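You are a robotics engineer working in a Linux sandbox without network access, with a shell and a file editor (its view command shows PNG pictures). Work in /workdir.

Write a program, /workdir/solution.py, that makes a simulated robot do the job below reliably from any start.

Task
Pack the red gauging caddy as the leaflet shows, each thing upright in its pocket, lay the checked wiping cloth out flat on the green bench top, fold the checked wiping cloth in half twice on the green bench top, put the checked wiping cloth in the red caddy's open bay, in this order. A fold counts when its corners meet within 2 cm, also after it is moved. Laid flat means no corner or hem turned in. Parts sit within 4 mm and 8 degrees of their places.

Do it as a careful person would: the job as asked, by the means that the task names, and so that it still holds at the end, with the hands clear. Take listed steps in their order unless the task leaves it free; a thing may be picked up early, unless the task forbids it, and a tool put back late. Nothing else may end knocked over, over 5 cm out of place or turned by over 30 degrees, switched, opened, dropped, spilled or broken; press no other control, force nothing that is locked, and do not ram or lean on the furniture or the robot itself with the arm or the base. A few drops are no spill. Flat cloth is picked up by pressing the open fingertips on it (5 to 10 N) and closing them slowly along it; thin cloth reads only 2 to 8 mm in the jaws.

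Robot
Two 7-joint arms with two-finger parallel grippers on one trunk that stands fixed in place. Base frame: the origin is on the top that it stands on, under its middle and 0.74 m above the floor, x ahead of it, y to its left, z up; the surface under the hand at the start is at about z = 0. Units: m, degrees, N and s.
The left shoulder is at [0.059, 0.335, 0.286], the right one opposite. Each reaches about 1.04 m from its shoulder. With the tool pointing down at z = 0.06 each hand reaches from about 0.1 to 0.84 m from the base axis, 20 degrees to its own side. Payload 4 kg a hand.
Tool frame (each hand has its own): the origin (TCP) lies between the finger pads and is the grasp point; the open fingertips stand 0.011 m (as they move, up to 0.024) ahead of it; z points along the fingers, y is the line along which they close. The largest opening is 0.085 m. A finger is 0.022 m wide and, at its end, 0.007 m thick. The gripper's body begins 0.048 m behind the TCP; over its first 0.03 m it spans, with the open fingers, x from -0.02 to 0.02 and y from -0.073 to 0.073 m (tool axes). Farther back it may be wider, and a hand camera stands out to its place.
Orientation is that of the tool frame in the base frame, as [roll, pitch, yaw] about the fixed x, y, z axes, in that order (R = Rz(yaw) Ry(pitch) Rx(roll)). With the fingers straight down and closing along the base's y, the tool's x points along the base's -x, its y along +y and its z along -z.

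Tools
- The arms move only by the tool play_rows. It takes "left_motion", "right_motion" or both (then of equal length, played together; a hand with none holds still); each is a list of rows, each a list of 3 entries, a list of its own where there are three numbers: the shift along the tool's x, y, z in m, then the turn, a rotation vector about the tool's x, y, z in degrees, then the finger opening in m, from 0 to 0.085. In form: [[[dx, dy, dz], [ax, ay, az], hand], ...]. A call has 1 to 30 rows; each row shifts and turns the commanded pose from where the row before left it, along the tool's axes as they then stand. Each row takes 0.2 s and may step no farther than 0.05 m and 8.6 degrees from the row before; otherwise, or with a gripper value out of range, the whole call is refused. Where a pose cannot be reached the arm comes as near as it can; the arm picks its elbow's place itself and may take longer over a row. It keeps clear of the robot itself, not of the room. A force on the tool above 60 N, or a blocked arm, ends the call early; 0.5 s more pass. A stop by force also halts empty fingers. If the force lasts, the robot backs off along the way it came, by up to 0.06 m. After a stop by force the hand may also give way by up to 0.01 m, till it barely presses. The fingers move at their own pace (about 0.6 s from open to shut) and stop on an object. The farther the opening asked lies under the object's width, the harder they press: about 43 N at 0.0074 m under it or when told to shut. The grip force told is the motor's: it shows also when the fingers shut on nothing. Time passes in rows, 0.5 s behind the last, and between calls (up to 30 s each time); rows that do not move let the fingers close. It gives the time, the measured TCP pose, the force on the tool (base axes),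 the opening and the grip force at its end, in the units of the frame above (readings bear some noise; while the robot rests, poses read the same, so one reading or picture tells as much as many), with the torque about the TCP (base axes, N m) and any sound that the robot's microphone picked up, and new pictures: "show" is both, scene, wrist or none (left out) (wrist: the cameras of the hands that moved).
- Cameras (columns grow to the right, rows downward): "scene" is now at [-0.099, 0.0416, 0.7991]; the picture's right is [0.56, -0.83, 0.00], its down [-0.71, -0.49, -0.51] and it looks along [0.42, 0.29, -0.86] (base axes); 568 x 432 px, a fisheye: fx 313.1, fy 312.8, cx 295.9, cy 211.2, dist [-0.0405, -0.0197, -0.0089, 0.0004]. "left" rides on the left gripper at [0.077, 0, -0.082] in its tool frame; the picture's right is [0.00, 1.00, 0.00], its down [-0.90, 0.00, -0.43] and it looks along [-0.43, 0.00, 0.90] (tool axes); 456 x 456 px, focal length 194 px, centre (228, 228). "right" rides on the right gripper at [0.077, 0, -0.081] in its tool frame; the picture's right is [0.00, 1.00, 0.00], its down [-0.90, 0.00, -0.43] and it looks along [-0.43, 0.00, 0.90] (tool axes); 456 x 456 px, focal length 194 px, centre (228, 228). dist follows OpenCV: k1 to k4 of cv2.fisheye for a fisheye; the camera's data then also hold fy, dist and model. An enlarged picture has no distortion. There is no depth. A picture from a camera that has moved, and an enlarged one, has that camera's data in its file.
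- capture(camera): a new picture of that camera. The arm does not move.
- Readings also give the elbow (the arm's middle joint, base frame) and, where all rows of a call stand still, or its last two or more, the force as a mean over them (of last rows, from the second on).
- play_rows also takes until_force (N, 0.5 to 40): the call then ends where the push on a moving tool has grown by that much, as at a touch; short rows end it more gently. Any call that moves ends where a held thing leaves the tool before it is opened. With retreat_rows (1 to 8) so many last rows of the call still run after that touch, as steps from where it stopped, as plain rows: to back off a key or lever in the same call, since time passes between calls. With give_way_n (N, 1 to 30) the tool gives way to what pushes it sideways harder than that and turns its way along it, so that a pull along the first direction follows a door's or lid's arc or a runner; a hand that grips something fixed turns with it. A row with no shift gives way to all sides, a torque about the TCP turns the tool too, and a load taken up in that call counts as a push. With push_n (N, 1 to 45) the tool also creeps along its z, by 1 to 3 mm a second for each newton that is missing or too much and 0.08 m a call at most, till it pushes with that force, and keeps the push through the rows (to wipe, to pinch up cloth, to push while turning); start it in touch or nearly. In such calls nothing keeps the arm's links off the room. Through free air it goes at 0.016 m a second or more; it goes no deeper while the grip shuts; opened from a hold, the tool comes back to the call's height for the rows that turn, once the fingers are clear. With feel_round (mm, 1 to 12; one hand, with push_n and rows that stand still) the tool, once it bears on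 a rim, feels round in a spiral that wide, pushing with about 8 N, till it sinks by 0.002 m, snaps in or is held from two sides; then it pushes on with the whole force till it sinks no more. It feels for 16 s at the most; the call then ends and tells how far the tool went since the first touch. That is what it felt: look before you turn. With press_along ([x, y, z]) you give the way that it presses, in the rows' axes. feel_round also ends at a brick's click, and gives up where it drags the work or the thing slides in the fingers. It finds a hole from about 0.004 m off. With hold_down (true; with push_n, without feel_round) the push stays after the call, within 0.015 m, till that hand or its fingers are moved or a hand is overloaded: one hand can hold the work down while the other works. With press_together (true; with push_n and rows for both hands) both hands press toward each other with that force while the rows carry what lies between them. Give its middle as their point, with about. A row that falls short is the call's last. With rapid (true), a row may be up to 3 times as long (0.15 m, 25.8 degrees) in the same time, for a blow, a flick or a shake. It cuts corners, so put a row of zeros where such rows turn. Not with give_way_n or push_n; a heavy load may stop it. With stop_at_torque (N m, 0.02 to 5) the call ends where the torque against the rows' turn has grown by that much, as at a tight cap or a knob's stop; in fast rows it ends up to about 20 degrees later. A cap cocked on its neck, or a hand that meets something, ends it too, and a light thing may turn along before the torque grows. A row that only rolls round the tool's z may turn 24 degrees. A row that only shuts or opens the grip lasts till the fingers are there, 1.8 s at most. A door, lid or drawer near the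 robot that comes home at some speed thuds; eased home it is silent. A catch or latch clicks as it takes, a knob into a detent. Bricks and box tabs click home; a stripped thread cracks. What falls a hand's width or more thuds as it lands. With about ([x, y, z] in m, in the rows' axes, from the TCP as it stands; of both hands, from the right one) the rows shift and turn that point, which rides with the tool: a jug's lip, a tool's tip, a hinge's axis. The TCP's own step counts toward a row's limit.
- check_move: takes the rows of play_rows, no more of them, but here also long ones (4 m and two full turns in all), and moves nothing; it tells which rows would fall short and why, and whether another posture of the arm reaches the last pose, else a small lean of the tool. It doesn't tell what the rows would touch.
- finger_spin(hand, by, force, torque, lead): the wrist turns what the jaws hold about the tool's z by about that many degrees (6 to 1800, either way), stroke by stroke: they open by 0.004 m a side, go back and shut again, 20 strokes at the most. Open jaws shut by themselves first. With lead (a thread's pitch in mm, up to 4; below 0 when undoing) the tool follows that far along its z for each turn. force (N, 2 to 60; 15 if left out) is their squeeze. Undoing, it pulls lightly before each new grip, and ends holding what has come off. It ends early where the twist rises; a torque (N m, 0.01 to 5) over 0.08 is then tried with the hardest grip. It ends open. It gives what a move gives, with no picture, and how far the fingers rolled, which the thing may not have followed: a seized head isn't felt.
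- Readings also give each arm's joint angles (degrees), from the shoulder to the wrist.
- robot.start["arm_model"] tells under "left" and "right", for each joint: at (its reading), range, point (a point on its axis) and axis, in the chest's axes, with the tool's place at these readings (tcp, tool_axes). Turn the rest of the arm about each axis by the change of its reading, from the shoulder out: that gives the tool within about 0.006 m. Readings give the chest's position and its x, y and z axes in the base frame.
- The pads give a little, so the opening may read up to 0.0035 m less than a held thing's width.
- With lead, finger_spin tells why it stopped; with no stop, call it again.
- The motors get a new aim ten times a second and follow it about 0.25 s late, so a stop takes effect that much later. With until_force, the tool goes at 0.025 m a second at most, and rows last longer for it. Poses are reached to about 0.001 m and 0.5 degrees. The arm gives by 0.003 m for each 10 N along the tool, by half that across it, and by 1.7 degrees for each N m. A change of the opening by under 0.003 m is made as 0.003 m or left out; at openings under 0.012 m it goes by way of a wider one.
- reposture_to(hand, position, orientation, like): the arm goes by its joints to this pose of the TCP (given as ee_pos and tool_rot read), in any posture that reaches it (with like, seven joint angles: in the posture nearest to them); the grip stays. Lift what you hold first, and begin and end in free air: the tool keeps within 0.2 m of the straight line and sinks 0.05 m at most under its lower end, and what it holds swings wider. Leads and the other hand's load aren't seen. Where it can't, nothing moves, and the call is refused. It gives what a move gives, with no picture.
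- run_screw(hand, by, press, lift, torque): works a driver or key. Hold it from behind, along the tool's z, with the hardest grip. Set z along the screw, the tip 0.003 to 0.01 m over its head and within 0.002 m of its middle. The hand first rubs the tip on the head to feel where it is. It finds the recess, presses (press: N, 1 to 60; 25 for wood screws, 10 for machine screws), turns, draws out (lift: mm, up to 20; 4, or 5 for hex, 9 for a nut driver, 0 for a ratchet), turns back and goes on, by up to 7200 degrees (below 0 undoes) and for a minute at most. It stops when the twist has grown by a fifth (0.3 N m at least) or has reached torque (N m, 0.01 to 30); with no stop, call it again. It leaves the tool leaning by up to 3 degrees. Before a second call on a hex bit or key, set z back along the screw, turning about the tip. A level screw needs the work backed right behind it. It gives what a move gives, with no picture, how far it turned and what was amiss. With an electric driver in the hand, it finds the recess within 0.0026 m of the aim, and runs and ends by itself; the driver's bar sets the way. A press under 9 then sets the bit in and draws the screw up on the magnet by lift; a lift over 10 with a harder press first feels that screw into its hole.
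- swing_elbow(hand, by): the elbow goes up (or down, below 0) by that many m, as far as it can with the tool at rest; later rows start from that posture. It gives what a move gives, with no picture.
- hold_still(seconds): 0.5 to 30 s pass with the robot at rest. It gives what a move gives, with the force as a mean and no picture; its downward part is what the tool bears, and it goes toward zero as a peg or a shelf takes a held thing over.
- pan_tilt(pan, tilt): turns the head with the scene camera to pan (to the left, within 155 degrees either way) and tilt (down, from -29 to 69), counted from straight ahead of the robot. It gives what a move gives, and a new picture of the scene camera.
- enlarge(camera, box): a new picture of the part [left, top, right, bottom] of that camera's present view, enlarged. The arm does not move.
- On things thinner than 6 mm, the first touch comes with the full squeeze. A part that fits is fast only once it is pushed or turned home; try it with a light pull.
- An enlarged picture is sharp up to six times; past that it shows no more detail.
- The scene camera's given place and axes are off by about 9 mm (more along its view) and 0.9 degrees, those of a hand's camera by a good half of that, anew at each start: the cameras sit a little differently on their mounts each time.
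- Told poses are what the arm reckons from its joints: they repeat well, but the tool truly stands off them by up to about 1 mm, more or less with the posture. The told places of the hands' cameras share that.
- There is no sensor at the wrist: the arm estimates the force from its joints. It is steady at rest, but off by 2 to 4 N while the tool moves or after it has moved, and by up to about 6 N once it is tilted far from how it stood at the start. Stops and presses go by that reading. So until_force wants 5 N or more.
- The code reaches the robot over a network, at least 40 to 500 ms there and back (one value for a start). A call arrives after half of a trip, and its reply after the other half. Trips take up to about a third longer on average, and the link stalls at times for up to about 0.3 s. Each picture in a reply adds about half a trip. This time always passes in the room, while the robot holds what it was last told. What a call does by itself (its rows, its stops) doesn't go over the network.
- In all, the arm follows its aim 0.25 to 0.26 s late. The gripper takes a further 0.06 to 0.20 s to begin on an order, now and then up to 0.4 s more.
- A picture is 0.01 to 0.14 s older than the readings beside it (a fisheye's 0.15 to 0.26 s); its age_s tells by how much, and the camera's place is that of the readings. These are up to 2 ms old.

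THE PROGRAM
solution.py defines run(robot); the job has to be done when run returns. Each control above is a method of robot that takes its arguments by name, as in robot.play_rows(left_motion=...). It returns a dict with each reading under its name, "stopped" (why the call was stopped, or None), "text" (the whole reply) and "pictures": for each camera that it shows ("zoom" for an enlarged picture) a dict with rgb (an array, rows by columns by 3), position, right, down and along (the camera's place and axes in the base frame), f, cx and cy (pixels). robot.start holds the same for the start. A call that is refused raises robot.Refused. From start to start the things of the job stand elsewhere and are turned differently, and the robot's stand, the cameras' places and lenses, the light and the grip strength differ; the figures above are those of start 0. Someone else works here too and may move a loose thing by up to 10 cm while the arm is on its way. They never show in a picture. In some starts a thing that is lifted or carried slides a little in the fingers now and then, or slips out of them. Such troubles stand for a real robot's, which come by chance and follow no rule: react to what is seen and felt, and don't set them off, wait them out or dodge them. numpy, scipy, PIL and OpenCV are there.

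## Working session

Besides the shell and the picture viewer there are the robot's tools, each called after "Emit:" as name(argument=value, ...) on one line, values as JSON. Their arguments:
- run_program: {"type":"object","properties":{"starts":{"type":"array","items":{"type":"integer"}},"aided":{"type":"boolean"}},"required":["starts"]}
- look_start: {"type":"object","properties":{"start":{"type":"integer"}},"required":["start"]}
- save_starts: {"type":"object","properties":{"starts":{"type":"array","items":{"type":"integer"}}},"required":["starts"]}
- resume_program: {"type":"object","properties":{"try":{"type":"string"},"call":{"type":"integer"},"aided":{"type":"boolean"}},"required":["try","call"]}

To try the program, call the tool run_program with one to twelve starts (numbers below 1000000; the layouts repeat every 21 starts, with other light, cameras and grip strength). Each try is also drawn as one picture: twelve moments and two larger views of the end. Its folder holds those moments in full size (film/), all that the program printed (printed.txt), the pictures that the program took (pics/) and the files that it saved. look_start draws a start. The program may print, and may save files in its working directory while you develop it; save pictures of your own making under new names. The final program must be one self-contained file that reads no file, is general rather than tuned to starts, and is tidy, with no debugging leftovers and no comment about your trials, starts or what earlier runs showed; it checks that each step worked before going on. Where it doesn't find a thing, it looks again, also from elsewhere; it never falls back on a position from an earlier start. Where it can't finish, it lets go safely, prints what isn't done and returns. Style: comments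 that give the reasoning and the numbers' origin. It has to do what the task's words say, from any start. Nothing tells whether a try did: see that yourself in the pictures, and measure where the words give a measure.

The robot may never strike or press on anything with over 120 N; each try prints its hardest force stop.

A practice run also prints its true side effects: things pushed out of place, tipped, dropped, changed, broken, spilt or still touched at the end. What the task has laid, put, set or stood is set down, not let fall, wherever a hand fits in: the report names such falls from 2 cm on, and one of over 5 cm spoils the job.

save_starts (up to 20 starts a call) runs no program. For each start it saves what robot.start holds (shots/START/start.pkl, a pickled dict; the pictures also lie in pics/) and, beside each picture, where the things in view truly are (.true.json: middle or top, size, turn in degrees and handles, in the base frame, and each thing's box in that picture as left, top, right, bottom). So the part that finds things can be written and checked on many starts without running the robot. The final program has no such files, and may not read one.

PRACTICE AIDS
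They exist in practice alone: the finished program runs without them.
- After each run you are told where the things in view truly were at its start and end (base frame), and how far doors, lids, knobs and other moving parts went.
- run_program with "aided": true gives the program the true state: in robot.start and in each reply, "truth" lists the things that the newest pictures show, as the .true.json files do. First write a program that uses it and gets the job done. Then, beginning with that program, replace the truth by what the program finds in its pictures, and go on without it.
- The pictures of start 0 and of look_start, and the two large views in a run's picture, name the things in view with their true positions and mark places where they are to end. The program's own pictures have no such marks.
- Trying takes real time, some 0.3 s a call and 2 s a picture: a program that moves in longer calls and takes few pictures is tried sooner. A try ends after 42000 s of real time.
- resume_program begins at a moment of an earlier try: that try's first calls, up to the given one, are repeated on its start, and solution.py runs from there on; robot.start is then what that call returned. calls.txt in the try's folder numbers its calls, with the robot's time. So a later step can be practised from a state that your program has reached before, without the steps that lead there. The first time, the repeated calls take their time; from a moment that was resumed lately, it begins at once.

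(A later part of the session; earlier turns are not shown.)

```bash
cd /workdir; cat src/p2*.py
```

```text
# ---------------------------------------------------------------- the rigid things

def rings(*profile):
    """Points on a turned body, from pairs of radius and height."""
    return np.array([towards(a) * r + UP * z for r, z in profile for a in range(0, 360, 15)])


def block(size, rounding=0.0):
    """Points on a box that stands on the origin, with rounded edges."""
    signs = np.array(list(itertools.product((-1, 1), repeat=3)))
    core = signs * (np.array(size) / 2 - rounding) + UP * size[2] / 2
    ball = [unit(v) for v in itertools.product((-1, 0, 1), repeat=3) if any(v)]
    return np.unique((core[:, None] + rounding * np.array(ball)).reshape(-1, 3), axis=0)


@dataclass(frozen=True, eq=False)
class Kind:
    """One sort of thing; the sizes are measured from close pictures."""
    name: str
    tiers: tuple       # radius and top of the cylinders that enclose it, from the foot up
    painted: np.ndarray  # points on the part that has the tell-tale colour
    colour: tuple      # its hue, the span allowed round it, and its least strength
    banded: bool       # whether a label or band may cut that colour in two
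    grips: tuple       # heights for the fingertips and the widths there, best first
    round: bool = True
    fallen = False

    @property
    def height(self):
        return self.tiers[-1][1]

    @property
    def upright(self):
        return self

    @property
    def body(self):
        """Points all over the thing."""
        if not self.round:
            return self.painted
        return rings(*[(radius, z) for radius, top in self.tiers for z in np.linspace(0, top, 4)])[::3]

    def laid(self, points):
        return points


class Fallen:
    """A kind that lies on its side, with its top along its place's x. The place is
    under the point where the jaws take it, a little above its centre of mass."""
    fallen, round = True, False

    def __init__(self, upright, spin):
        self.upright, self.name, self.colour, self.banded = upright, upright.name, upright.colour, upright.banded
        self.turn = tilted(towards(0) * 90) @ yawed(spin)
        _, across, level = (upright.body @ self.turn.T).max(0)
        self.foot, self.height = np.array([-0.55 * upright.height, 0, level]), 2 * level
        self.body, self.painted = self.laid(upright.body), self.laid(upright.painted)
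        # The fingertips reach 0.014 under its axis, where the bench lets them.
        self.grips = ((max(0.002, level - 0.014), 2 * (upright.tiers[0][0] if upright.round else across)),)

    def laid(self, points):
        """Points of the standing thing, where they are when it lies."""
        return points @ self.turn.T + self.foot


BOTTLE = Kind("dip bottle", ((0.023, 0.076), (0.014, 0.095)),
              rings((0.01375, 0.079), (0.01375, 0.094), (0.013, 0.095)), (184, 30, 0.28), False,
              ((0.042, 0.045), (0.052, 0.045), (0.080, 0.0275)))
TAPE = Kind("dip tape", ((0.031, 0.064),), block((0.024, 0.060, 0.064), 0.004), (35, 20, 0.36), False,
            ((0.036, 0.024), (0.036, 0.060)), round=False)
GREEN_TUB = Kind("water paste tub", ((0.0195, 0.052),),
                 rings((0.018, 0), (0.019, 0.001), (0.0195, 0.051), (0.0185, 0.052)), (104, 22, 0.33), True,
                 ((0.034, 0.039),))
PINK_TUB = Kind("fuel paste tub", ((0.0165, 0.058),),
                rings((0.015, 0), (0.016, 0.001), (0.0165, 0.057), (0.0155, 0.058)), (-70, 22, 0.24), True,
                ((0.036, 0.033),))
WEIGHT = Kind("dip weight", ((0.011, 0.088),),
              rings((0.010, 0), (0.011, 0.001), (0.011, 0.072), (0.0045, 0.088)), (42, 26, 0.25), True,
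              ((0.048, 0.022), (0.060, 0.022)))
TORCH = Kind("safety torch", ((0.0135, 0.07), (0.016, 0.096)),
             rings((0.0125, 0), (0.0133, 0.001), (0.016, 0.076), (0.016, 0.096)), (2, 19, 0.27), True,
             ((0.070, 0.032),))
THERMOMETER = Kind("cased thermometer", ((0.007, 0.12), (0.009, 0.136)),
                   rings((0.009, 0.121), (0.009, 0.134), (0.0075, 0.136)), None, False,
                   ((0.108, 0.018),))
FALLEN = {kind: [Fallen(kind, spin) for spin in ((0,) if kind.round else (0, 90))]
          for kind in (BOTTLE, TAPE, GREEN_TUB, PINK_TUB, WEIGHT, TORCH, THERMOMETER)}
# On both faces of the tape is a black hub, nearer to its top than to its foot.
HUB_RADIUS, HUB_HEIGHT = 0.0165, 0.037
# The thermometer starts in a black holder that is screwed to the bench.
HOLDER_RADIUS, HOLDER_HEIGHT, HOLDER_FLOOR = 0.0225, 0.05, 0.004

# The caddy's own x runs across it and its y from the pockets to the open bay.
CADDY_SIZE = (0.202, 0.344, 0.038)
BAY_FLOOR, POCKET_FLOOR, BLOCK_TOP = 0.004, 0.008, 0.035
BLOCK_MIDDLE = np.array([0.0, -0.097, BLOCK_TOP])
BAY_MIDDLE = np.array([0.0, 0.071, 0.0])
# The leaflet's steps in their order: what goes where, and the pocket's width.
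POCKETS = [(BOTTLE, (0.068, -0.134), 0.0467), (BOTTLE, (0.006, -0.134), 0.0467),
           (TAPE, (-0.072, -0.130), 0.0248), (GREEN_TUB, (0.070, -0.060), 0.0386),
           (PINK_TUB, (0.018, -0.060), 0.0326), (WEIGHT, (-0.028, -0.054), 0.0224),
           (TORCH, (-0.070, -0.058), 0.0274), (THERMOMETER, (-0.031, -0.098), 0.0144)]
SLOT_LENGTH = 0.0607
# The leaflet is an A3 sheet on an easel; it faces its own +y and leans back.
LEAFLET_HALF, LEAFLET_SIDE = 0.21, ((0.0965, 0.0), (-0.0375, 0.265), (-0.0965, 0.0))
LEAFLET = np.array([[x, y, z] for x in (-LEAFLET_HALF, LEAFLET_HALF) for y, z in LEAFLET_SIDE])


@dataclass
class Bench:
    """The bench top: u runs along it away from the robot, v across it to the
    left, where its edge is free. Both count from the base frame's origin."""
    yaw: float
    near: float
    far: float
    wall: float
    edge: float
    sighted: tuple = ()

    def note_edge(self, edge):
        """Add a near measurement of the free edge. Glare can spoil one, so the median counts."""
        if edge is not None:
            self.sighted += (edge,)
            self.edge = float(np.median(self.sighted))

    @property
    def u(self):
        return towards(self.yaw)

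    @property
    def v(self):
        return towards(self.yaw + 90)

    def at(self, u, v, z=0.0):
        return self.u * u + self.v * v + UP * z

    def corners(self, inset=0.0):
        return np.array([self.at(u, v) for u in (self.near + inset, self.far - inset)
                         for v in (self.wall + inset, self.edge - inset)])


def find_bench(picture):
    """The rectangle round the green that lies about the robot."""
    view = TopView(picture, np.array([0.35, 0.3, 0.0]), 1.0, 0.004)
    parts = view.blobs(view.opened(view.bench(), 0.03), 0.01)
    if not parts:
        return None
    # Arms and things cut the top into pieces; green farther off is something else.
    whole = parts[0]
    for part in parts[1:]:
        if np.linalg.norm(part[:, None] - whole[None], axis=2).min() * view.cell < 0.3:
            whole = np.vstack([whole, part])
    box = view.points(cv2.boxPoints(cv2.minAreaRect(whole)))
    side = max(box[1] - box[0], box[2] - box[1], key=length)
    side = unit(side) * np.sign(side @ box.mean(0))
    along, across = box @ side, box @ left_of(side)
    return Bench(bearing(side), along.min(), along.max(), across.min(), across.max())


def patch(xs, ys, z, count=8):
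    """A grid of points on a level rectangle."""
    return np.array([[x, y, z] for x in np.linspace(*xs, count) for y in np.linspace(*ys, count)])


def find_caddy(view):
    """The caddy from its red bay and the dark block of pockets beside it."""
    red = view.coloured(-32, 20, 0.35)
    dark = view.seen & ~red & ~view.bench() & (view.light < -0.35)
    marks = [(red, patch((-0.09, 0.09), (-0.015, 0.16), 0.02)),
             (dark, patch((-0.092, 0.092), (-0.163, -0.031), BLOCK_TOP))]
    starts = [Place(view.points(bay.mean(0)) - yawed(yaw) @ BAY_MIDDLE, yaw)
              for bay in view.blobs(view.opened(red, 0.03), 0.006)[:3] for yaw in range(0, 360, 30)]
    place, score = fit_marks(view, marks, starts)
    return place if score > 0.6 else None


def find_leaflet(view, bench):
    """The leaflet from the edges of its paper against the bench top. Behind it
    is a wall of the same shade, so the rest of its outline tells nothing."""
    paper = (view.seen & view.silhouette(bench.corners(0.02)) & (view.green < 0.06)
             & (view.light > -0.25) & (np.hypot(view.green, view.warm) < 0.16))
    paper = view.opened(view.closed(view.opened(paper, 0.008), 0.02), 0.04)
    rim = view.grown(paper, 0.012) & view.grown(view.bench() & ~paper, 0.012)
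    near, far = LEAFLET[:3], LEAFLET[3:]
    edges = [np.linspace(near[0], far[0], 36)]
    for foot, top, back in (near, far):
        edges += [np.linspace(foot, (foot + top) / 2, 12), np.linspace(foot, back, 12)]
    # Any corner of the paper may be a corner of the sheet's foot.
    starts = [Place(corner - yawed(bench.yaw + turn) @ foot, bench.yaw + turn)
              for blob in view.blobs(paper, 0.02)
              for corner in view.points(cv2.approxPolyDP(blob, 0.012 / view.cell, True)[:, 0])
              for foot in (near[0], far[0]) for turn in range(-40, 41, 8)]
    place, score = fit_marks(view, [(rim, np.vstack(edges))], starts)
    return place if score > 0.3 else None


def hub_agreement(view, kind, place):
    """How much darker the tape's face is just inside its hub than just outside, 0 to 1."""
    faces = [[place.world(kind.laid(np.roll(rings((HUB_RADIUS + step, x)), 1, 1) + UP * HUB_HEIGHT))
              for step in (-0.002, 0.002)] for x in (-0.012, 0.012)]
    within, around = min(faces, key=lambda face: length(face[0].mean(0) - view.eye))
    dark = view.warm < 0.2
    return max(0.0, view.read(dark, within).mean() - view.read(dark, around).mean())


def stem_agreement(view, kind, place):
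    """For a fallen thing that is known by its cap: how much more the rest of it
    stands out from the bench, just inside its outline, than the bench beside it."""
    radius, top = kind.upright.tiers[0]
    axis = place.world(kind.laid(np.outer(np.linspace(0.05, 0.75, 12) * top, UP)))
    aside = unit(np.cross(axis[-1] - axis[0], axis[0] - view.eye))

    def oddness(offsets):
        points = axis[:, None] + np.outer(np.concatenate([offsets, -offsets]), aside)
        light, warm, green = (view.read(layer, points) for layer in (view.light, view.warm, view.green))
        return np.clip(np.maximum(-light / 0.7, np.hypot(green - BENCH_GREEN, warm - BENCH_WARM) / 0.12), 0, 1).mean()

    return oddness(radius * np.array([0.3, 0.6, 0.8, 0.95])) - oddness(radius + np.array([0.001, 0.003, 0.006]))


def sightings(view, kind, foot=0.0, hidden_below=0.0):
    """All places where something of this kind seems to be, with its foot at that
    height, each with its overlap, best first."""
    white = (view.light > 0.08) & (np.hypot(view.green, view.warm) < 0.09) | (view.rgb.min(-1) > 248)
    white = view.opened(view.seen & white, 0.012)
    if kind.colour is None:
        mask = white
    else:
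        # The caddy's red blurs into other hues at its edges.
        mask = view.coloured(*kind.colour) & ~view.grown(view.opened(view.coloured(-32, 12, 0.4), 0.002), 0.004)
        mask = view.closed(mask, 0.004) if kind.banded else view.opened(mask, 0.002)

    def joined(pairs, gap):
        return [hull(np.vstack([one, other])) for one, other in pairs
                if np.linalg.norm(one[:, None] - other[None], axis=2).min() * view.cell < gap]

    blobs = [hull(blob) for blob in view.blobs(mask, 0.00006)[:12]]
    if kind.banded:
        blobs += joined(itertools.combinations(blobs[:6], 2), 0.07)
    if kind.upright is TORCH:
        # Its lens may glare so that the thin rim round it is lost.
        blobs += joined(itertools.product(blobs, view.blobs(white, 0.0003)[:20]), 0.008)
    points = kind.painted.copy()
    points[:, 2] = np.maximum(points[:, 2], hidden_below - foot)
    middle = (points.min(0) + points.max(0)) / 2
    found = []
    for blob in blobs:
        ray = view.points((blob.min(0) + blob.max(0)) / 2) - view.eye
        at = flat(view.eye + ray * (foot + middle[2] - view.eye[2]) / ray[2]) + UP * foot

        def starts(yaws):
            return [Place(at - yawed(yaw) @ flat(middle), yaw) for yaw in yaws]

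        if kind.fallen and kind.upright in (BOTTLE, THERMOMETER):
            start = max(starts(range(0, 360, 2)), key=lambda place: stem_agreement(view, kind, place))
            place, share = fit_outline(view, blob, points, start, False, 0.0007)
            fits = [(place, share * np.clip(stem_agreement(view, kind, start) / 0.3, 0, 1))]
        else:
            yaws = (0,) if kind.round else range(0, 360 if kind.fallen else 180, 45)
            fits = [fit_outline(view, blob, points, start, not kind.round, 0.0007) for start in starts(yaws)]
        if kind.upright is TAPE:
            fits = [(place, share + 0.1 * hub_agreement(view, kind, place)) for place, share in fits]
        found.append(max(fits, key=lambda fit: fit[1]))
    return sorted(found, key=lambda fit: -fit[1])


# ---------------------------------------------------------------- the pockets as a gauge

def caddy_edges(filled, with_rim):
    """Points on the edges of the pockets from `filled` on, and on the block's
    border; their normals toward the lighter or redder side; which are border."""
    rows = []

    def rectangle(middle, size, border, sides):
        for side in sides:
            normal = towards(side)
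            reach, half = abs(normal[:2]) @ size / 2, abs(normal[1::-1]) @ size / 2 - 0.004
            for shift in np.arange(-half, half, 0.004):
                rows.append((flat(middle) + normal * reach + left_of(normal) * shift, normal, border))

    for kind, middle, width in POCKETS[filled:]:
        if kind.round:
            for angle in np.linspace(0, 360, int(width * 1200), endpoint=False):
                rows.append((flat(middle) + towards(angle) * width / 2, towards(angle), False))
        else:
            rectangle(middle, (width, SLOT_LENGTH), False, (0, 90, 180, 270))
    if with_rim:
        rectangle(BLOCK_MIDDLE, (0.194, 0.142), True, (0, 90, 180, 270))
    points, normals, border = map(np.array, zip(*rows))
    return points + UP * BLOCK_TOP, normals, border


def edge_layers(rgb):
    """What rises across a pocket's edge (lightness) and the border (redness)."""
    logs = np.log(rgb + 5)
    return logs.mean(-1), (logs[..., 0] - logs[..., 1]) / 2


def search_edges(picture, caddy, edges, span):
    """The place within `span` and 6 degrees where most edges rise as they should,
    and the share that do."""
    points, normals, border = edges
    view = TopView(picture, caddy.world(BLOCK_MIDDLE), 0.14 + span, 0.001, BLOCK_TOP)
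    slopes = []
    for layer in edge_layers(view.rgb):
        slope = np.array([ndimage.gaussian_filter(layer, 1.5, order) for order in ((0, 1), (1, 0))])
        slopes.append(slope / np.hypot(np.hypot(*slope), 0.03) * view.seen)
    reach, best = int(span / view.cell), (caddy, -np.inf)
    for turn in np.arange(-6, 6.1, 1.5):
        place = caddy.moved([0, 0, turn])
        corners = np.round(view.cells(place.world(points))).astype(int) - reach
        total = sum(np.tensordot(normal[:2], slopes[int(b)][:, y:y + 2 * reach + 1, x:x + 2 * reach + 1], 1)
                    for (x, y), normal, b in zip(corners, normals @ yawed(place.yaw).T, border))
        y, x = np.unravel_index(total.argmax(), total.shape)
        if total.max() > best[1]:
            best = (place.moved(np.array([x - reach, y - reach]) * view.cell), total.max())
    return best[0], best[1] / len(points)


def snap_edges(picture, caddy, edges, reach):
    """The pixels where the edges truly lie, and which of them were found."""
    points, normals, border = edges
    steps = np.arange(-reach - 0.001, reach + 0.001, 0.0002)
    pixels = picture.pixel(caddy.world(points[:, None] + normals[:, None] * steps[:, None]))
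    light, red = (ndimage.map_coordinates(layer, [pixels[..., 1], pixels[..., 0]], order=1, cval=np.nan)
                  for layer in edge_layers(picture.rgb))
    rise = ndimage.gaussian_filter1d(np.where(border[:, None], red, light), 2, order=1)[:, 5:-5]
    peak = np.nan_to_num(rise).argmax(1)
    found = (np.nan_to_num(rise).max(1) > 0.01) & (peak > 0) & (peak < rise.shape[1] - 1)
    # From the bay's side the block's flank shows, as dark as its top.
    found &= ~(border & (normals[:, 1] > 0.5) & (caddy.local(picture.eye)[1] > points[:, 1]))
    return pixels[np.arange(len(peak)), peak + 5][found], found


def edge_errors(picture, caddy, edges, snapped):
    """How far each found edge lies beside the model's, in units of its scatter."""
    pixels, found = snapped
    off = caddy.local(picture.on_level(pixels, BLOCK_TOP)) - edges[0][found]
    return (off * edges[1][found]).sum(1) / (0.0018 * (picture.eye[2] - BLOCK_TOP))


def softened(errors):
    """Errors whose squares grow only slowly for a wrong edge."""
    return np.sign(errors) * np.sqrt(np.log1p(errors ** 2))


def locate_caddy(picture, guess, filled, span):
    """The caddy's place in one picture, and the share of its edges that agree."""
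    edges = caddy_edges(filled, True)
    caddy, _ = search_edges(picture, guess, edges, span)
    for reach in (0.003, 0.0015):
        snapped = snap_edges(picture, caddy, edges, reach)
        if snapped[1].sum() < 20:
            return guess, 0.0
        fit = least_squares(lambda x: softened(edge_errors(picture, caddy.moved(x), edges, snapped)),
                            np.zeros(3), x_scale=[1, 1, 500])
        caddy = caddy.moved(fit.x)
    return caddy, (abs(fit.fun) < 1.3).sum() / len(edges[0])


def calibrate(pictures, guess, mount_scatter, caddy_known=False):
    """A camera's mount error, the caddy's place and the share of edges that agree,
    from pictures of the empty pockets. Seen with the hand turned different ways,
    the mount's error turns along while the caddy stays."""
    edges, rimmed = caddy_edges(0, False), caddy_edges(0, True)

    def search(picture, depth):
        picture.correct(np.concatenate([picture.carrier.T @ picture.data["along"] * depth, np.zeros(3)]))
        return search_edges(picture, guess, rimmed, 0.05)

    # An error along the view changes the scale, which a plain search cannot bridge.
    depth = max(np.arange(-0.018, 0.019, 0.006), key=lambda d: search(pictures[0], d)[1])
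    places = [search(picture, depth)[0] for picture in pictures]
    # The unknowns count in units of their scatter. Each picture has a small error
    # of its own, since the tool stands up to 1 mm off its told pose.
    scatter = np.concatenate([[1e-5, 1e-5, 1e-3] if caddy_known else [0.05, 0.05, 10], mount_scatter]
                             + [[0.0006] * 3 + [0.0015] * 3] * len(pictures))

    def errors(scaled, snaps, soften):
        unknown = scaled * scatter
        parts = [scaled]
        for picture, snapped, own in zip(pictures, snaps, unknown[9:].reshape(-1, 6)):
            picture.correct(unknown[3:9] + own)
            parts.append(soften(edge_errors(picture, guess.moved(unknown[:3]), edges, snapped)) / 2)
        return np.concatenate(parts)

    scaled = np.zeros(len(scatter))
    for reach, soften in ((0.003, np.asarray), (0.003, softened), (0.0015, softened)):
        snaps = [snap_edges(picture, place, edges, reach) for picture, place in zip(pictures, places)]
        scaled = least_squares(errors, scaled, args=(snaps, soften), max_nfev=15).x
        agreeing = (abs(errors(scaled, snaps, np.asarray)[len(scaled):]) < 1).sum()
        places = [guess.moved((scaled * scatter)[:3])] * len(pictures)
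    return (scaled * scatter)[3:9], places[0], agreeing / len(edges[0]) / len(pictures)
```

```bash
cd /workdir; sed -n 1,400p src/p3.py
```

```text
# ---------------------------------------------------------------- what stands where

# The hand's camera and the middle of its free view, in the tool's axes: the palm
# hides what lies more than 36 degrees from the tool's z.
CAMERA_AT, CAMERA_AIM = np.array([0.077, 0.0, -0.082]), unit([-0.25, 0.0, 1.0])
# The head's pole: its foot and its bracket, as seen from the hands' cameras.
POLE_AXIS = np.array([-0.02, 0.0, 0.0])
POLE_FOOT, POLE_BRACKET = (0.05, 0.05), (0.078, 0.028, 0.135)


def hand_balls(opening):
    """Balls (x, y, z, radius) in the tool's axes that outline the hand."""
    tip, inner = fingertip(opening), opening / 2
    knuckle = 0.03 + 0.365 * opening
    balls = [(0, 0, -0.07, 0.024), (0, 0, -0.105, 0.04), (0.05, 0, -0.11, 0.025), (0.085, 0, -0.092, 0.03)]
    balls += [(0, 0, -back, 0.048) for back in (0.14, 0.18, 0.22, 0.265, 0.31)]
    for side in (-1, 1):
        for back, thick in ((0, 0.008), (0.012, 0.014), (0.024, 0.014), (0.036, 0.016)):
            balls += [(x, side * y, tip - back, 0) for x in (-0.011, 0, 0.011) for y in (inner, inner + thick)]
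        for back in (0.05, 0.065, 0.08):
            balls += [(x, side * knuckle, tip - back, 0.012) for x in (-0.004, 0.004)]
            balls += [(x, side * knuckle / 2, tip - back - 0.005, 0.012) for x in (-0.008, 0.008)]
    return np.array(balls)


def crowding(hand, point):
    """How far the straight arm to a point comes within 0.15 of the head's pole."""
    start, line = flat(SHOULDER[hand]), flat(point - SHOULDER[hand])
    nearest = start + line * np.clip((POLE_AXIS - start) @ line / (line @ line), 0, 1)
    return max(0.0, 0.15 - length(nearest - POLE_AXIS))


def outside(*gaps):
    """The distance to a box-like body, from the gaps to it along its axes."""
    gaps = np.array(gaps)
    return np.linalg.norm(np.maximum(gaps, 0), axis=0) + np.minimum(gaps.max(0), 0)


def cylinder_gap(points, at, radius, top):
    return outside(np.linalg.norm((points - at)[..., :2], axis=-1) - radius, points[..., 2] - at[2] - top)


def box_gap(points, place, half_x, half_y, top):
    x, y, z = np.moveaxis(place.local(points), -1, 0)
    return outside(abs(x) - half_x, abs(y) - half_y, z - top)


@dataclass(eq=False)
class Thing:
    kind: Kind
    place: Place
    packed: bool = False

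    def gap(self, points):
        if not self.kind.round:
            return box_gap(points, self.place, *abs(self.kind.body).max(0))
        return np.min([cylinder_gap(points, self.place.at, *tier) for tier in self.kind.tiers], 0)


class Room:
    """What the robot has found so far, and how near a hand would come to it."""

    def __init__(self, bench, caddy, leaflet):
        self.bench, self.caddy, self.leaflet = bench, caddy, leaflet
        self.holder = None
        self.things = []

    def move_caddy(self, caddy):
        for thing in self.things:
            if thing.packed:
                thing.place = Place(caddy.world(self.caddy.local(thing.place.at)), caddy.yaw)
        self.caddy = caddy

    def leaflet_gap(self, points):
        x, y, z = np.moveaxis(self.leaflet.local(points), -1, 0)
        (front, _), (ridge, top), (back, _) = LEAFLET_SIDE
        normal = unit([top, front - ridge])
        side = np.max([(y - front) * normal[0] + z * normal[1], back - y, z - top], 0)
        return outside(abs(x) - LEAFLET_HALF, side)

    def gaps(self, points, but=None, caddy=True):
        """Each point's distance to the nearest thing other than `but`."""
        origin = Place(np.zeros(3))
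        gaps = [points[..., 2], points @ self.bench.v - self.bench.wall, self.leaflet_gap(points),
                cylinder_gap(points, origin.at, *POLE_FOOT), box_gap(points, origin, *POLE_BRACKET),
                cylinder_gap(points, POLE_AXIS, 0.03, 0.8)]
        gaps += [cylinder_gap(points, flat(SHOULDER[hand]), 0.052, 0.35) for hand in HANDS]
        gaps += [thing.gap(points) for thing in self.things if thing is not but]
        if caddy:
            gaps.append(box_gap(points, self.caddy, CADDY_SIZE[0] / 2, CADDY_SIZE[1] / 2, CADDY_SIZE[2]))
        if self.holder is not None:
            gaps.append(cylinder_gap(points, self.holder, HOLDER_RADIUS, HOLDER_HEIGHT))
        return np.min(gaps, 0)

    def clearance(self, points, rots, balls, low=False, **options):
        """The least gap of these balls, for each of the tool's poses. With `low` the
        fingertips and the load are meant to be down at the bench top."""
        middles = np.asarray(points)[:, None] + balls[:, :3] @ np.swapaxes(rots, 1, 2)
        if low:
            middles[..., 2] = np.maximum(middles[..., 2], 0.012)
        return (self.gaps(middles, **options) - balls[:, 3]).min(1)

    def route(self, hand, start, goal, balls, but=None):
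        """A way from one pose to another: up, round the arm's base in an arc, and
        down. The arc is raised, or bent in or out, and the hand is turned early or
        late, by as little as a clearance of 0.02 asks."""
        (point, rot), (end, end_rot) = start, goal
        (heading, lean), (end_heading, end_lean) = heading_and_lean(rot), heading_and_lean(end_rot)
        first, last = flat(point - SHOULDER[hand]), flat(end - SHOULDER[hand])
        turns = wrist_turn(hand, point, heading), wrist_turn(hand, end, end_heading)
        share = np.linspace(0, 1, 3 + int(max(length(last - first) / 0.03, abs(turns[1] - turns[0]) / 20)))
        angles = bearing(first) + wrap(bearing(last) - bearing(first)) * share
        radii = np.interp(share, (0, 1), (length(first), length(last)))
        slope = np.interp(share, (0, 1), (point[2], end[2]))
        rots = {pace: np.array([attitude(angle + np.interp(part, (0, 1), turns), lean + (end_lean - lean) * part)
                                for angle, part in zip(angles, np.interp(share, pace, (0, 1)))])
                for pace in ((0, 1), (0, 0.6), (0.4, 1))}
        ends = self.clearance([point, end], np.array([rot, end_rot]), balls, but=but)
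        wanted, best = min(0.02, ends.min() - 0.002), (-np.inf, None)
        options = itertools.product(np.arange(min(point[2], end[2]), 0.56, 0.025), (0, 0.05, -0.05, 0.1, -0.1), rots)
        for height, bend, pace in sorted(options, key=lambda o: o[0] + abs(o[1]) + 0.02 * (o[2] != (0, 1))):
            points = flat(SHOULDER[hand]) + towards(angles).T * (radii + bend * np.sin(np.pi * share))[:, None]
            points[:, 2] = np.maximum(height, slope)
            gap = self.clearance(points, rots[pace], balls, but=but).min()
            wrists = np.linalg.norm(points - rots[pace][:, :, 2] * WRIST_TO_TCP - SHOULDER[hand], axis=1)
            gap -= max(0, WRIST_RANGE[0] - 0.01 - wrists.min(), wrists.max() - WRIST_RANGE[1] - 0.015)
            if gap > best[0]:
                best = (gap, list(zip(points, rots[pace])))
            if gap >= wanted:
                break
        return [(at, turned, None) for at, turned in best[1][:-1:2] + [best[1][-1], goal]]


class Worker:
    """The robot in its room: travelling, parking and finding the rigid things."""

    def __init__(self, rig):
        self.rig = rig
        self.room = None
        self.thermometer_spot = None  # where it was stood up, if it has fallen

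    def travel(self, hand, point, rot, opening=None):
        """Take the empty hand to a pose, clear of everything. Where the arm falls
        short, it starts once more from its parking place, untwisted."""
        rig = self.rig
        opening = rig.asked[hand] if opening is None else opening
        for again in (False, True):
            for _ in range(2):
                way = self.room.route(hand, rig.pose(hand), (point, rot), hand_balls(opening))
                stop = rig.move(hand, [(at, turned, opening) for at, turned, _ in way])
                if LEFT_THE_TOOL not in (stop or ""):
                    break
            if stop or again or rig.is_at(hand, point, 0.012):
                break
            # On that way the tool may sink by 0.05, and the leaflet is 0.265 high.
            rig.rise(hand, 0.36)
            if rig.pose(hand)[0][2] > 0.32:
                rig.untwist(hand, *self.parking(hand))
        return rig.is_at(hand, point, 0.012)

    def parking(self, hand):
        """Out of the other arm's way and out of the scene camera's view of the things:
        the left hand beyond the bench's edge, the right one high along the wall."""
        angle, radius, height, lean = (15, 0.45, 0.36, 0) if hand == "left" else (0, 0.7, 0.72, 75)
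        outward = towards(self.room.bench.yaw + angle)
        return (flat(SHOULDER[hand]) + outward * radius + UP * height,
                attitude(bearing(-outward), -outward * lean))

    def is_parked(self, hand):
        return self.rig.is_at(hand, self.parking(hand)[0], 0.02)

    def park(self, hand):
        point, rot = self.parking(hand)
        if (self.is_parked(hand) or self.travel(hand, point, rot)) and self.rig.is_twisted(hand):
            self.rig.untwist(hand, point, rot)

    def viewpoint(self, hand, target, distance, turn=180):
        """The pose from which the hand's camera sees a point, that far off."""
        heading, lean = bearing(target - SHOULDER[hand]) + turn, NO_LEAN
        for _ in range(4):
            rot = attitude(heading, lean)
            point = target - rot @ (CAMERA_AT + CAMERA_AIM * distance)
            if in_reach(hand, point, rot):
                break
            lean = lean_to_reach(hand, point) * 1.1
        return point, rot

    def find_furniture(self, wide):
        """The bench, the caddy and the leaflet in a picture of the scene camera."""
        bench = find_bench(wide)
        if bench is None:
            return None
        view = TopView(wide, bench.corners().mean(0), 0.8, 0.0025)
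        caddy, leaflet = find_caddy(view), find_leaflet(view, bench)
        return Room(bench, caddy, leaflet) if caddy and leaflet else None

    def get_bearings(self):
        """Clear the view, find the furniture, and calibrate all three cameras."""
        rig = self.rig
        bench = find_bench(rig.picture("scene", rig.last["pictures"]["scene"]))
        if bench is None:
            bench = find_bench(self.turn_head(20))
        if bench is None:
            raise GiveUp("the green bench top was not found")
        # Nothing else is known yet, so the hands pass well above the leaflet's 0.265.
        self.room = Room(bench, None, None)
        for hand in HANDS:
            rig.rise(hand, 0.34)
            rig.move(hand, [(*self.parking(hand), OPEN)])
        for pan in (20, 45, 0, 70):
            wide = self.turn_head(pan)
            self.room = self.find_furniture(wide)
            if self.room:
                break
        else:
            raise GiveUp("the caddy or the leaflet was not found")
        block_corners = self.room.caddy.world(BLOCK_MIDDLE + patch((-0.13, 0.13), (-0.11, 0.11), 0, 2))
        close = rig.look_closely("scene", wide, block_corners)
        for hand in ("right", "left"):
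            self.park(OTHER[hand])
            self.calibrate_hand(hand)
        # Scatter of the scene camera's mount, as the robot's data sheet gives it.
        rig.mount["scene"], _, _ = calibrate([close], self.room.caddy, [0.006, 0.006] + [0.012] * 4, True)
        wide.correct(rig.mount["scene"])
        better = self.find_furniture(wide)
        if better:
            self.room.bench, self.room.leaflet = better.bench, better.leaflet

    def turn_head(self, pan):
        self.rig.last = self.rig.robot.pan_tilt(pan=pan, tilt=69)
        return self.rig.look("scene")

    def calibrate_hand(self, hand):
        """Two near views from opposite sides fix the camera's offset; a farther
        one parts its shift from its tilt."""
        rig, room = self.rig, self.room
        for extra in (0, 30):
            pictures = []
            for turn, distance in ((255, 0.245), (165, 0.34), (75, 0.245)):
                middle = room.caddy.world(BLOCK_MIDDLE)
                self.travel(hand, *self.viewpoint(hand, middle, distance, turn + extra), OPEN)
                around = room.caddy.world(BLOCK_MIDDLE + patch((-0.11, 0.11), (-0.085, 0.085), 0, 2))
                pictures.append(rig.look_closely(hand, rig.look(hand), around))
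            error, caddy, agreeing = calibrate(pictures, room.caddy, [0.004, 0.004, 0.008, 0.008, 0.008, 0.008])
            if agreeing > 0.6:
                # The scene camera saw the leaflet with much the same error as the caddy.
                room.leaflet = room.leaflet.moved((caddy.at - room.caddy.at)[:2])
                rig.mount[hand], room.caddy = error, caddy
                return
        raise GiveUp("the caddy's pockets were not found")

    def spot(self, view, kind):
        """Where things of this kind seem to be on the bench, and how well each fits."""
        room, in_holder = self.room, kind is THERMOMETER and self.thermometer_spot is None
        for place, share in sightings(view, kind, HOLDER_FLOOR * in_holder):
            free = min(room.leaflet_gap(place.at + UP * 0.02),
                       box_gap(place.at, room.caddy, CADDY_SIZE[0] / 2, CADDY_SIZE[1] / 2, 1.0))
            if in_holder:
                # Other things are white too; only this one rises from a black holder.
                holder = place.world(rings((0.017, 0.02), (0.017, HOLDER_HEIGHT - HOLDER_FLOOR)))
                share *= ((view.read(view.light, holder) < -0.5).mean() > 0.6
                          and view.read(view.bench(), place.world(rings((0.04, 0.02)))).mean() > 0.15)
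            elif kind is THERMOMETER:
                share *= length(place.at - self.thermometer_spot) < 0.02
            if free > 0:
                yield place, share

    def observe(self, view, least):
        """Bring the loose things up to date from a view. One whose place shows bare
        bench is forgotten, and where two kinds claim a patch the better fit has it."""
        room, bare = self.room, view.bench()
        room.things = [thing for thing in room.things if thing.packed or view.read(
            bare, thing.place.world(thing.kind.painted * [0.6, 0.6, 0.95])).mean() < 0.85]
        standing = [thing.kind for thing in room.things if not (thing.packed or thing.kind.fallen)]
        found = [(share, kind, place) for kind in dict.fromkeys(self.missing() + standing)
                 for place, share in self.spot(view, kind) if share > least]
        claimed = []
        for _, kind, place in sorted(found, key=lambda sighting: -sighting[0]):
            outline = hull(view.cells(place.world(kind.painted)))
            if any(overlap(outline, other) > 0.25 for other in claimed):
                continue
            claimed.append(outline)
            near = [thing for thing in room.things if length(flat(thing.place.at - place.at)) < 0.025]
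            if not near and kind in self.missing():
                room.things.append(Thing(kind, place))
            elif near and near[0].kind is kind:
                near[0].place = place
            else:
                continue
            if kind is THERMOMETER and self.thermometer_spot is None:
                room.holder = flat(place.at)

    def missing(self):
        kinds = [kind for kind, _, _ in POCKETS]
        for thing in self.room.things:
            kinds.remove(thing.kind.upright)
        return kinds

    def patches(self):
        """The middles of the bench's parts, from the caddy's near side on."""
        bench = self.room.bench
        return [bench.at(self.room.caddy.at @ bench.u + shift, np.interp(share, (0, 1), (bench.wall, bench.edge)))
                for shift in (-0.25, 0.1, -0.55, 0.45) for share in (0.7, 0.3)]

    def scene_views(self):
        for hand in HANDS:
            self.park(hand)
        wide = self.rig.look("scene")
        for centre in self.patches():
            close = self.rig.look_closely("scene", wide, centre + patch((-0.17, 0.17), (-0.17, 0.17), 0.04, 2))
            yield TopView(close, centre, 0.32, 0.001)

    def hand_views(self):
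        for centre, hand in itertools.product(self.patches()[:4], HANDS):
            if length(flat(centre - SHOULDER[hand])) > 0.25:
                self.park(OTHER[hand])
                self.travel(hand, *self.viewpoint(hand, centre, 0.42), OPEN)
                yield TopView(self.rig.look(hand), centre, 0.35, 0.001)

    def strays(self, view, kind):
        """Where something of this kind seems to stand or lie, apart from the known things."""
        known = np.any([view.silhouette(thing.place.world(thing.kind.body)) for thing in self.room.things]
                       + [~view.seen], 0)
        return [(share, Thing(rest, place)) for rest in [kind] + FALLEN[kind] for place, share in self.spot(view, rest)
                if view.read(known, place.world(rest.painted), 1.0).mean() < 0.5]

    def look_at(self, point, distance, side):
        """A close view of a point from above, and a little from that side or the opposite one."""
        options = []
        for hand, turn in itertools.product(HANDS, range(60, 301, 30)):
            back = -towards(bearing(point - SHOULDER[hand]) + turn)
            at, rot = self.viewpoint(hand, point + back * 0.04, distance, turn)
            gap = self.room.clearance([at], np.array([rot]), hand_balls(OPEN))[0]
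            merit = (min(gap, 0.02) + 0.01 * abs(back @ side) - 0.02 * rot[2, 2] - 0.1 * crowding(hand, at)
                     - 0.00002 * abs(turn - 180) + 0.002 * (not self.is_parked(hand)))
            options.append((merit, hand, at, rot))
        for _, hand, at, rot in sorted(options, key=lambda option: -option[0])[:4]:
            self.park(OTHER[hand])
            if self.travel(hand, at, rot, OPEN):
                break
        close = self.rig.look_closely(hand, self.rig.look(hand), point + rings((0.3 * distance, 0), (0.03, 0.13)))
        return TopView(close, point, 0.2, 0.0005)

    def examine(self, kind, point):
        """Find a thing near a point and tell how it rests; from afar a lying thing can
        look like a standing one. The second view is from its thinner side."""
        side = NO_LEAN
        for distance, least in ((0.36, 0.45), (0.26, 0.6)):
            found = [stray for stray in self.strays(self.look_at(point, distance, side), kind) if stray[0] > least]
            if not found:
                return False
            thing = max(found, key=lambda stray: stray[0])[1]
            point = flat(thing.place.at)
            side = towards(thing.place.yaw + 90 * np.ptp(thing.kind.body, axis=0)[:2].argmin())
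        self.room.things.append(thing)
        return True

    def search(self, views):
        """Examine the likeliest patches of each missing thing's colour."""
        for kind in self.missing():
            hints = sorted((hint for view in views for hint in self.strays(view, kind)), key=lambda hint: -hint[0])
            tried = []
            for share, hint in hints:
                if share > 0.3 and len(tried) < 3 and all(length(hint.place.at - at) > 0.06 for at in tried):
                    tried.append(hint.place.at)
                    if self.examine(kind, flat(hint.place.at)):
                        break

    def survey(self, first=False):
        """Find all loose things afresh: by the scene camera, and what it misses by the
        hands' cameras. Later on, whatever is not where it was may have fallen over."""
        room = self.room
        before, room.things = room.things, [thing for thing in room.things if thing.packed]
        for source, least in ((self.scene_views, 0.72), (self.hand_views, 0.62)):
            if self.missing():
                views = []
                for view in source():
                    views.append(view)
                    self.observe(view, least)
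                    if not self.missing():
                        break
                if not first:
                    room.things = [thing for thing in room.things if any(
                        old.kind is thing.kind and length(old.place.at - thing.place.at) < 0.01 for old in before)]
                    self.search(views)
                    before = before + room.things


# ---------------------------------------------------------------- packing

CARRY_HEIGHT = 0.11  # of a carried thing's foot: over all but the thermometer
SQUEEZE = 0.008      # asked under a thing's width: the jaws' full 43 N
TILTS = (0, 15, -15, 28, -28, 40, -40)


@dataclass
class Grip:
    """How a thing is taken and put in. The tool leans the same way at both ends,
```

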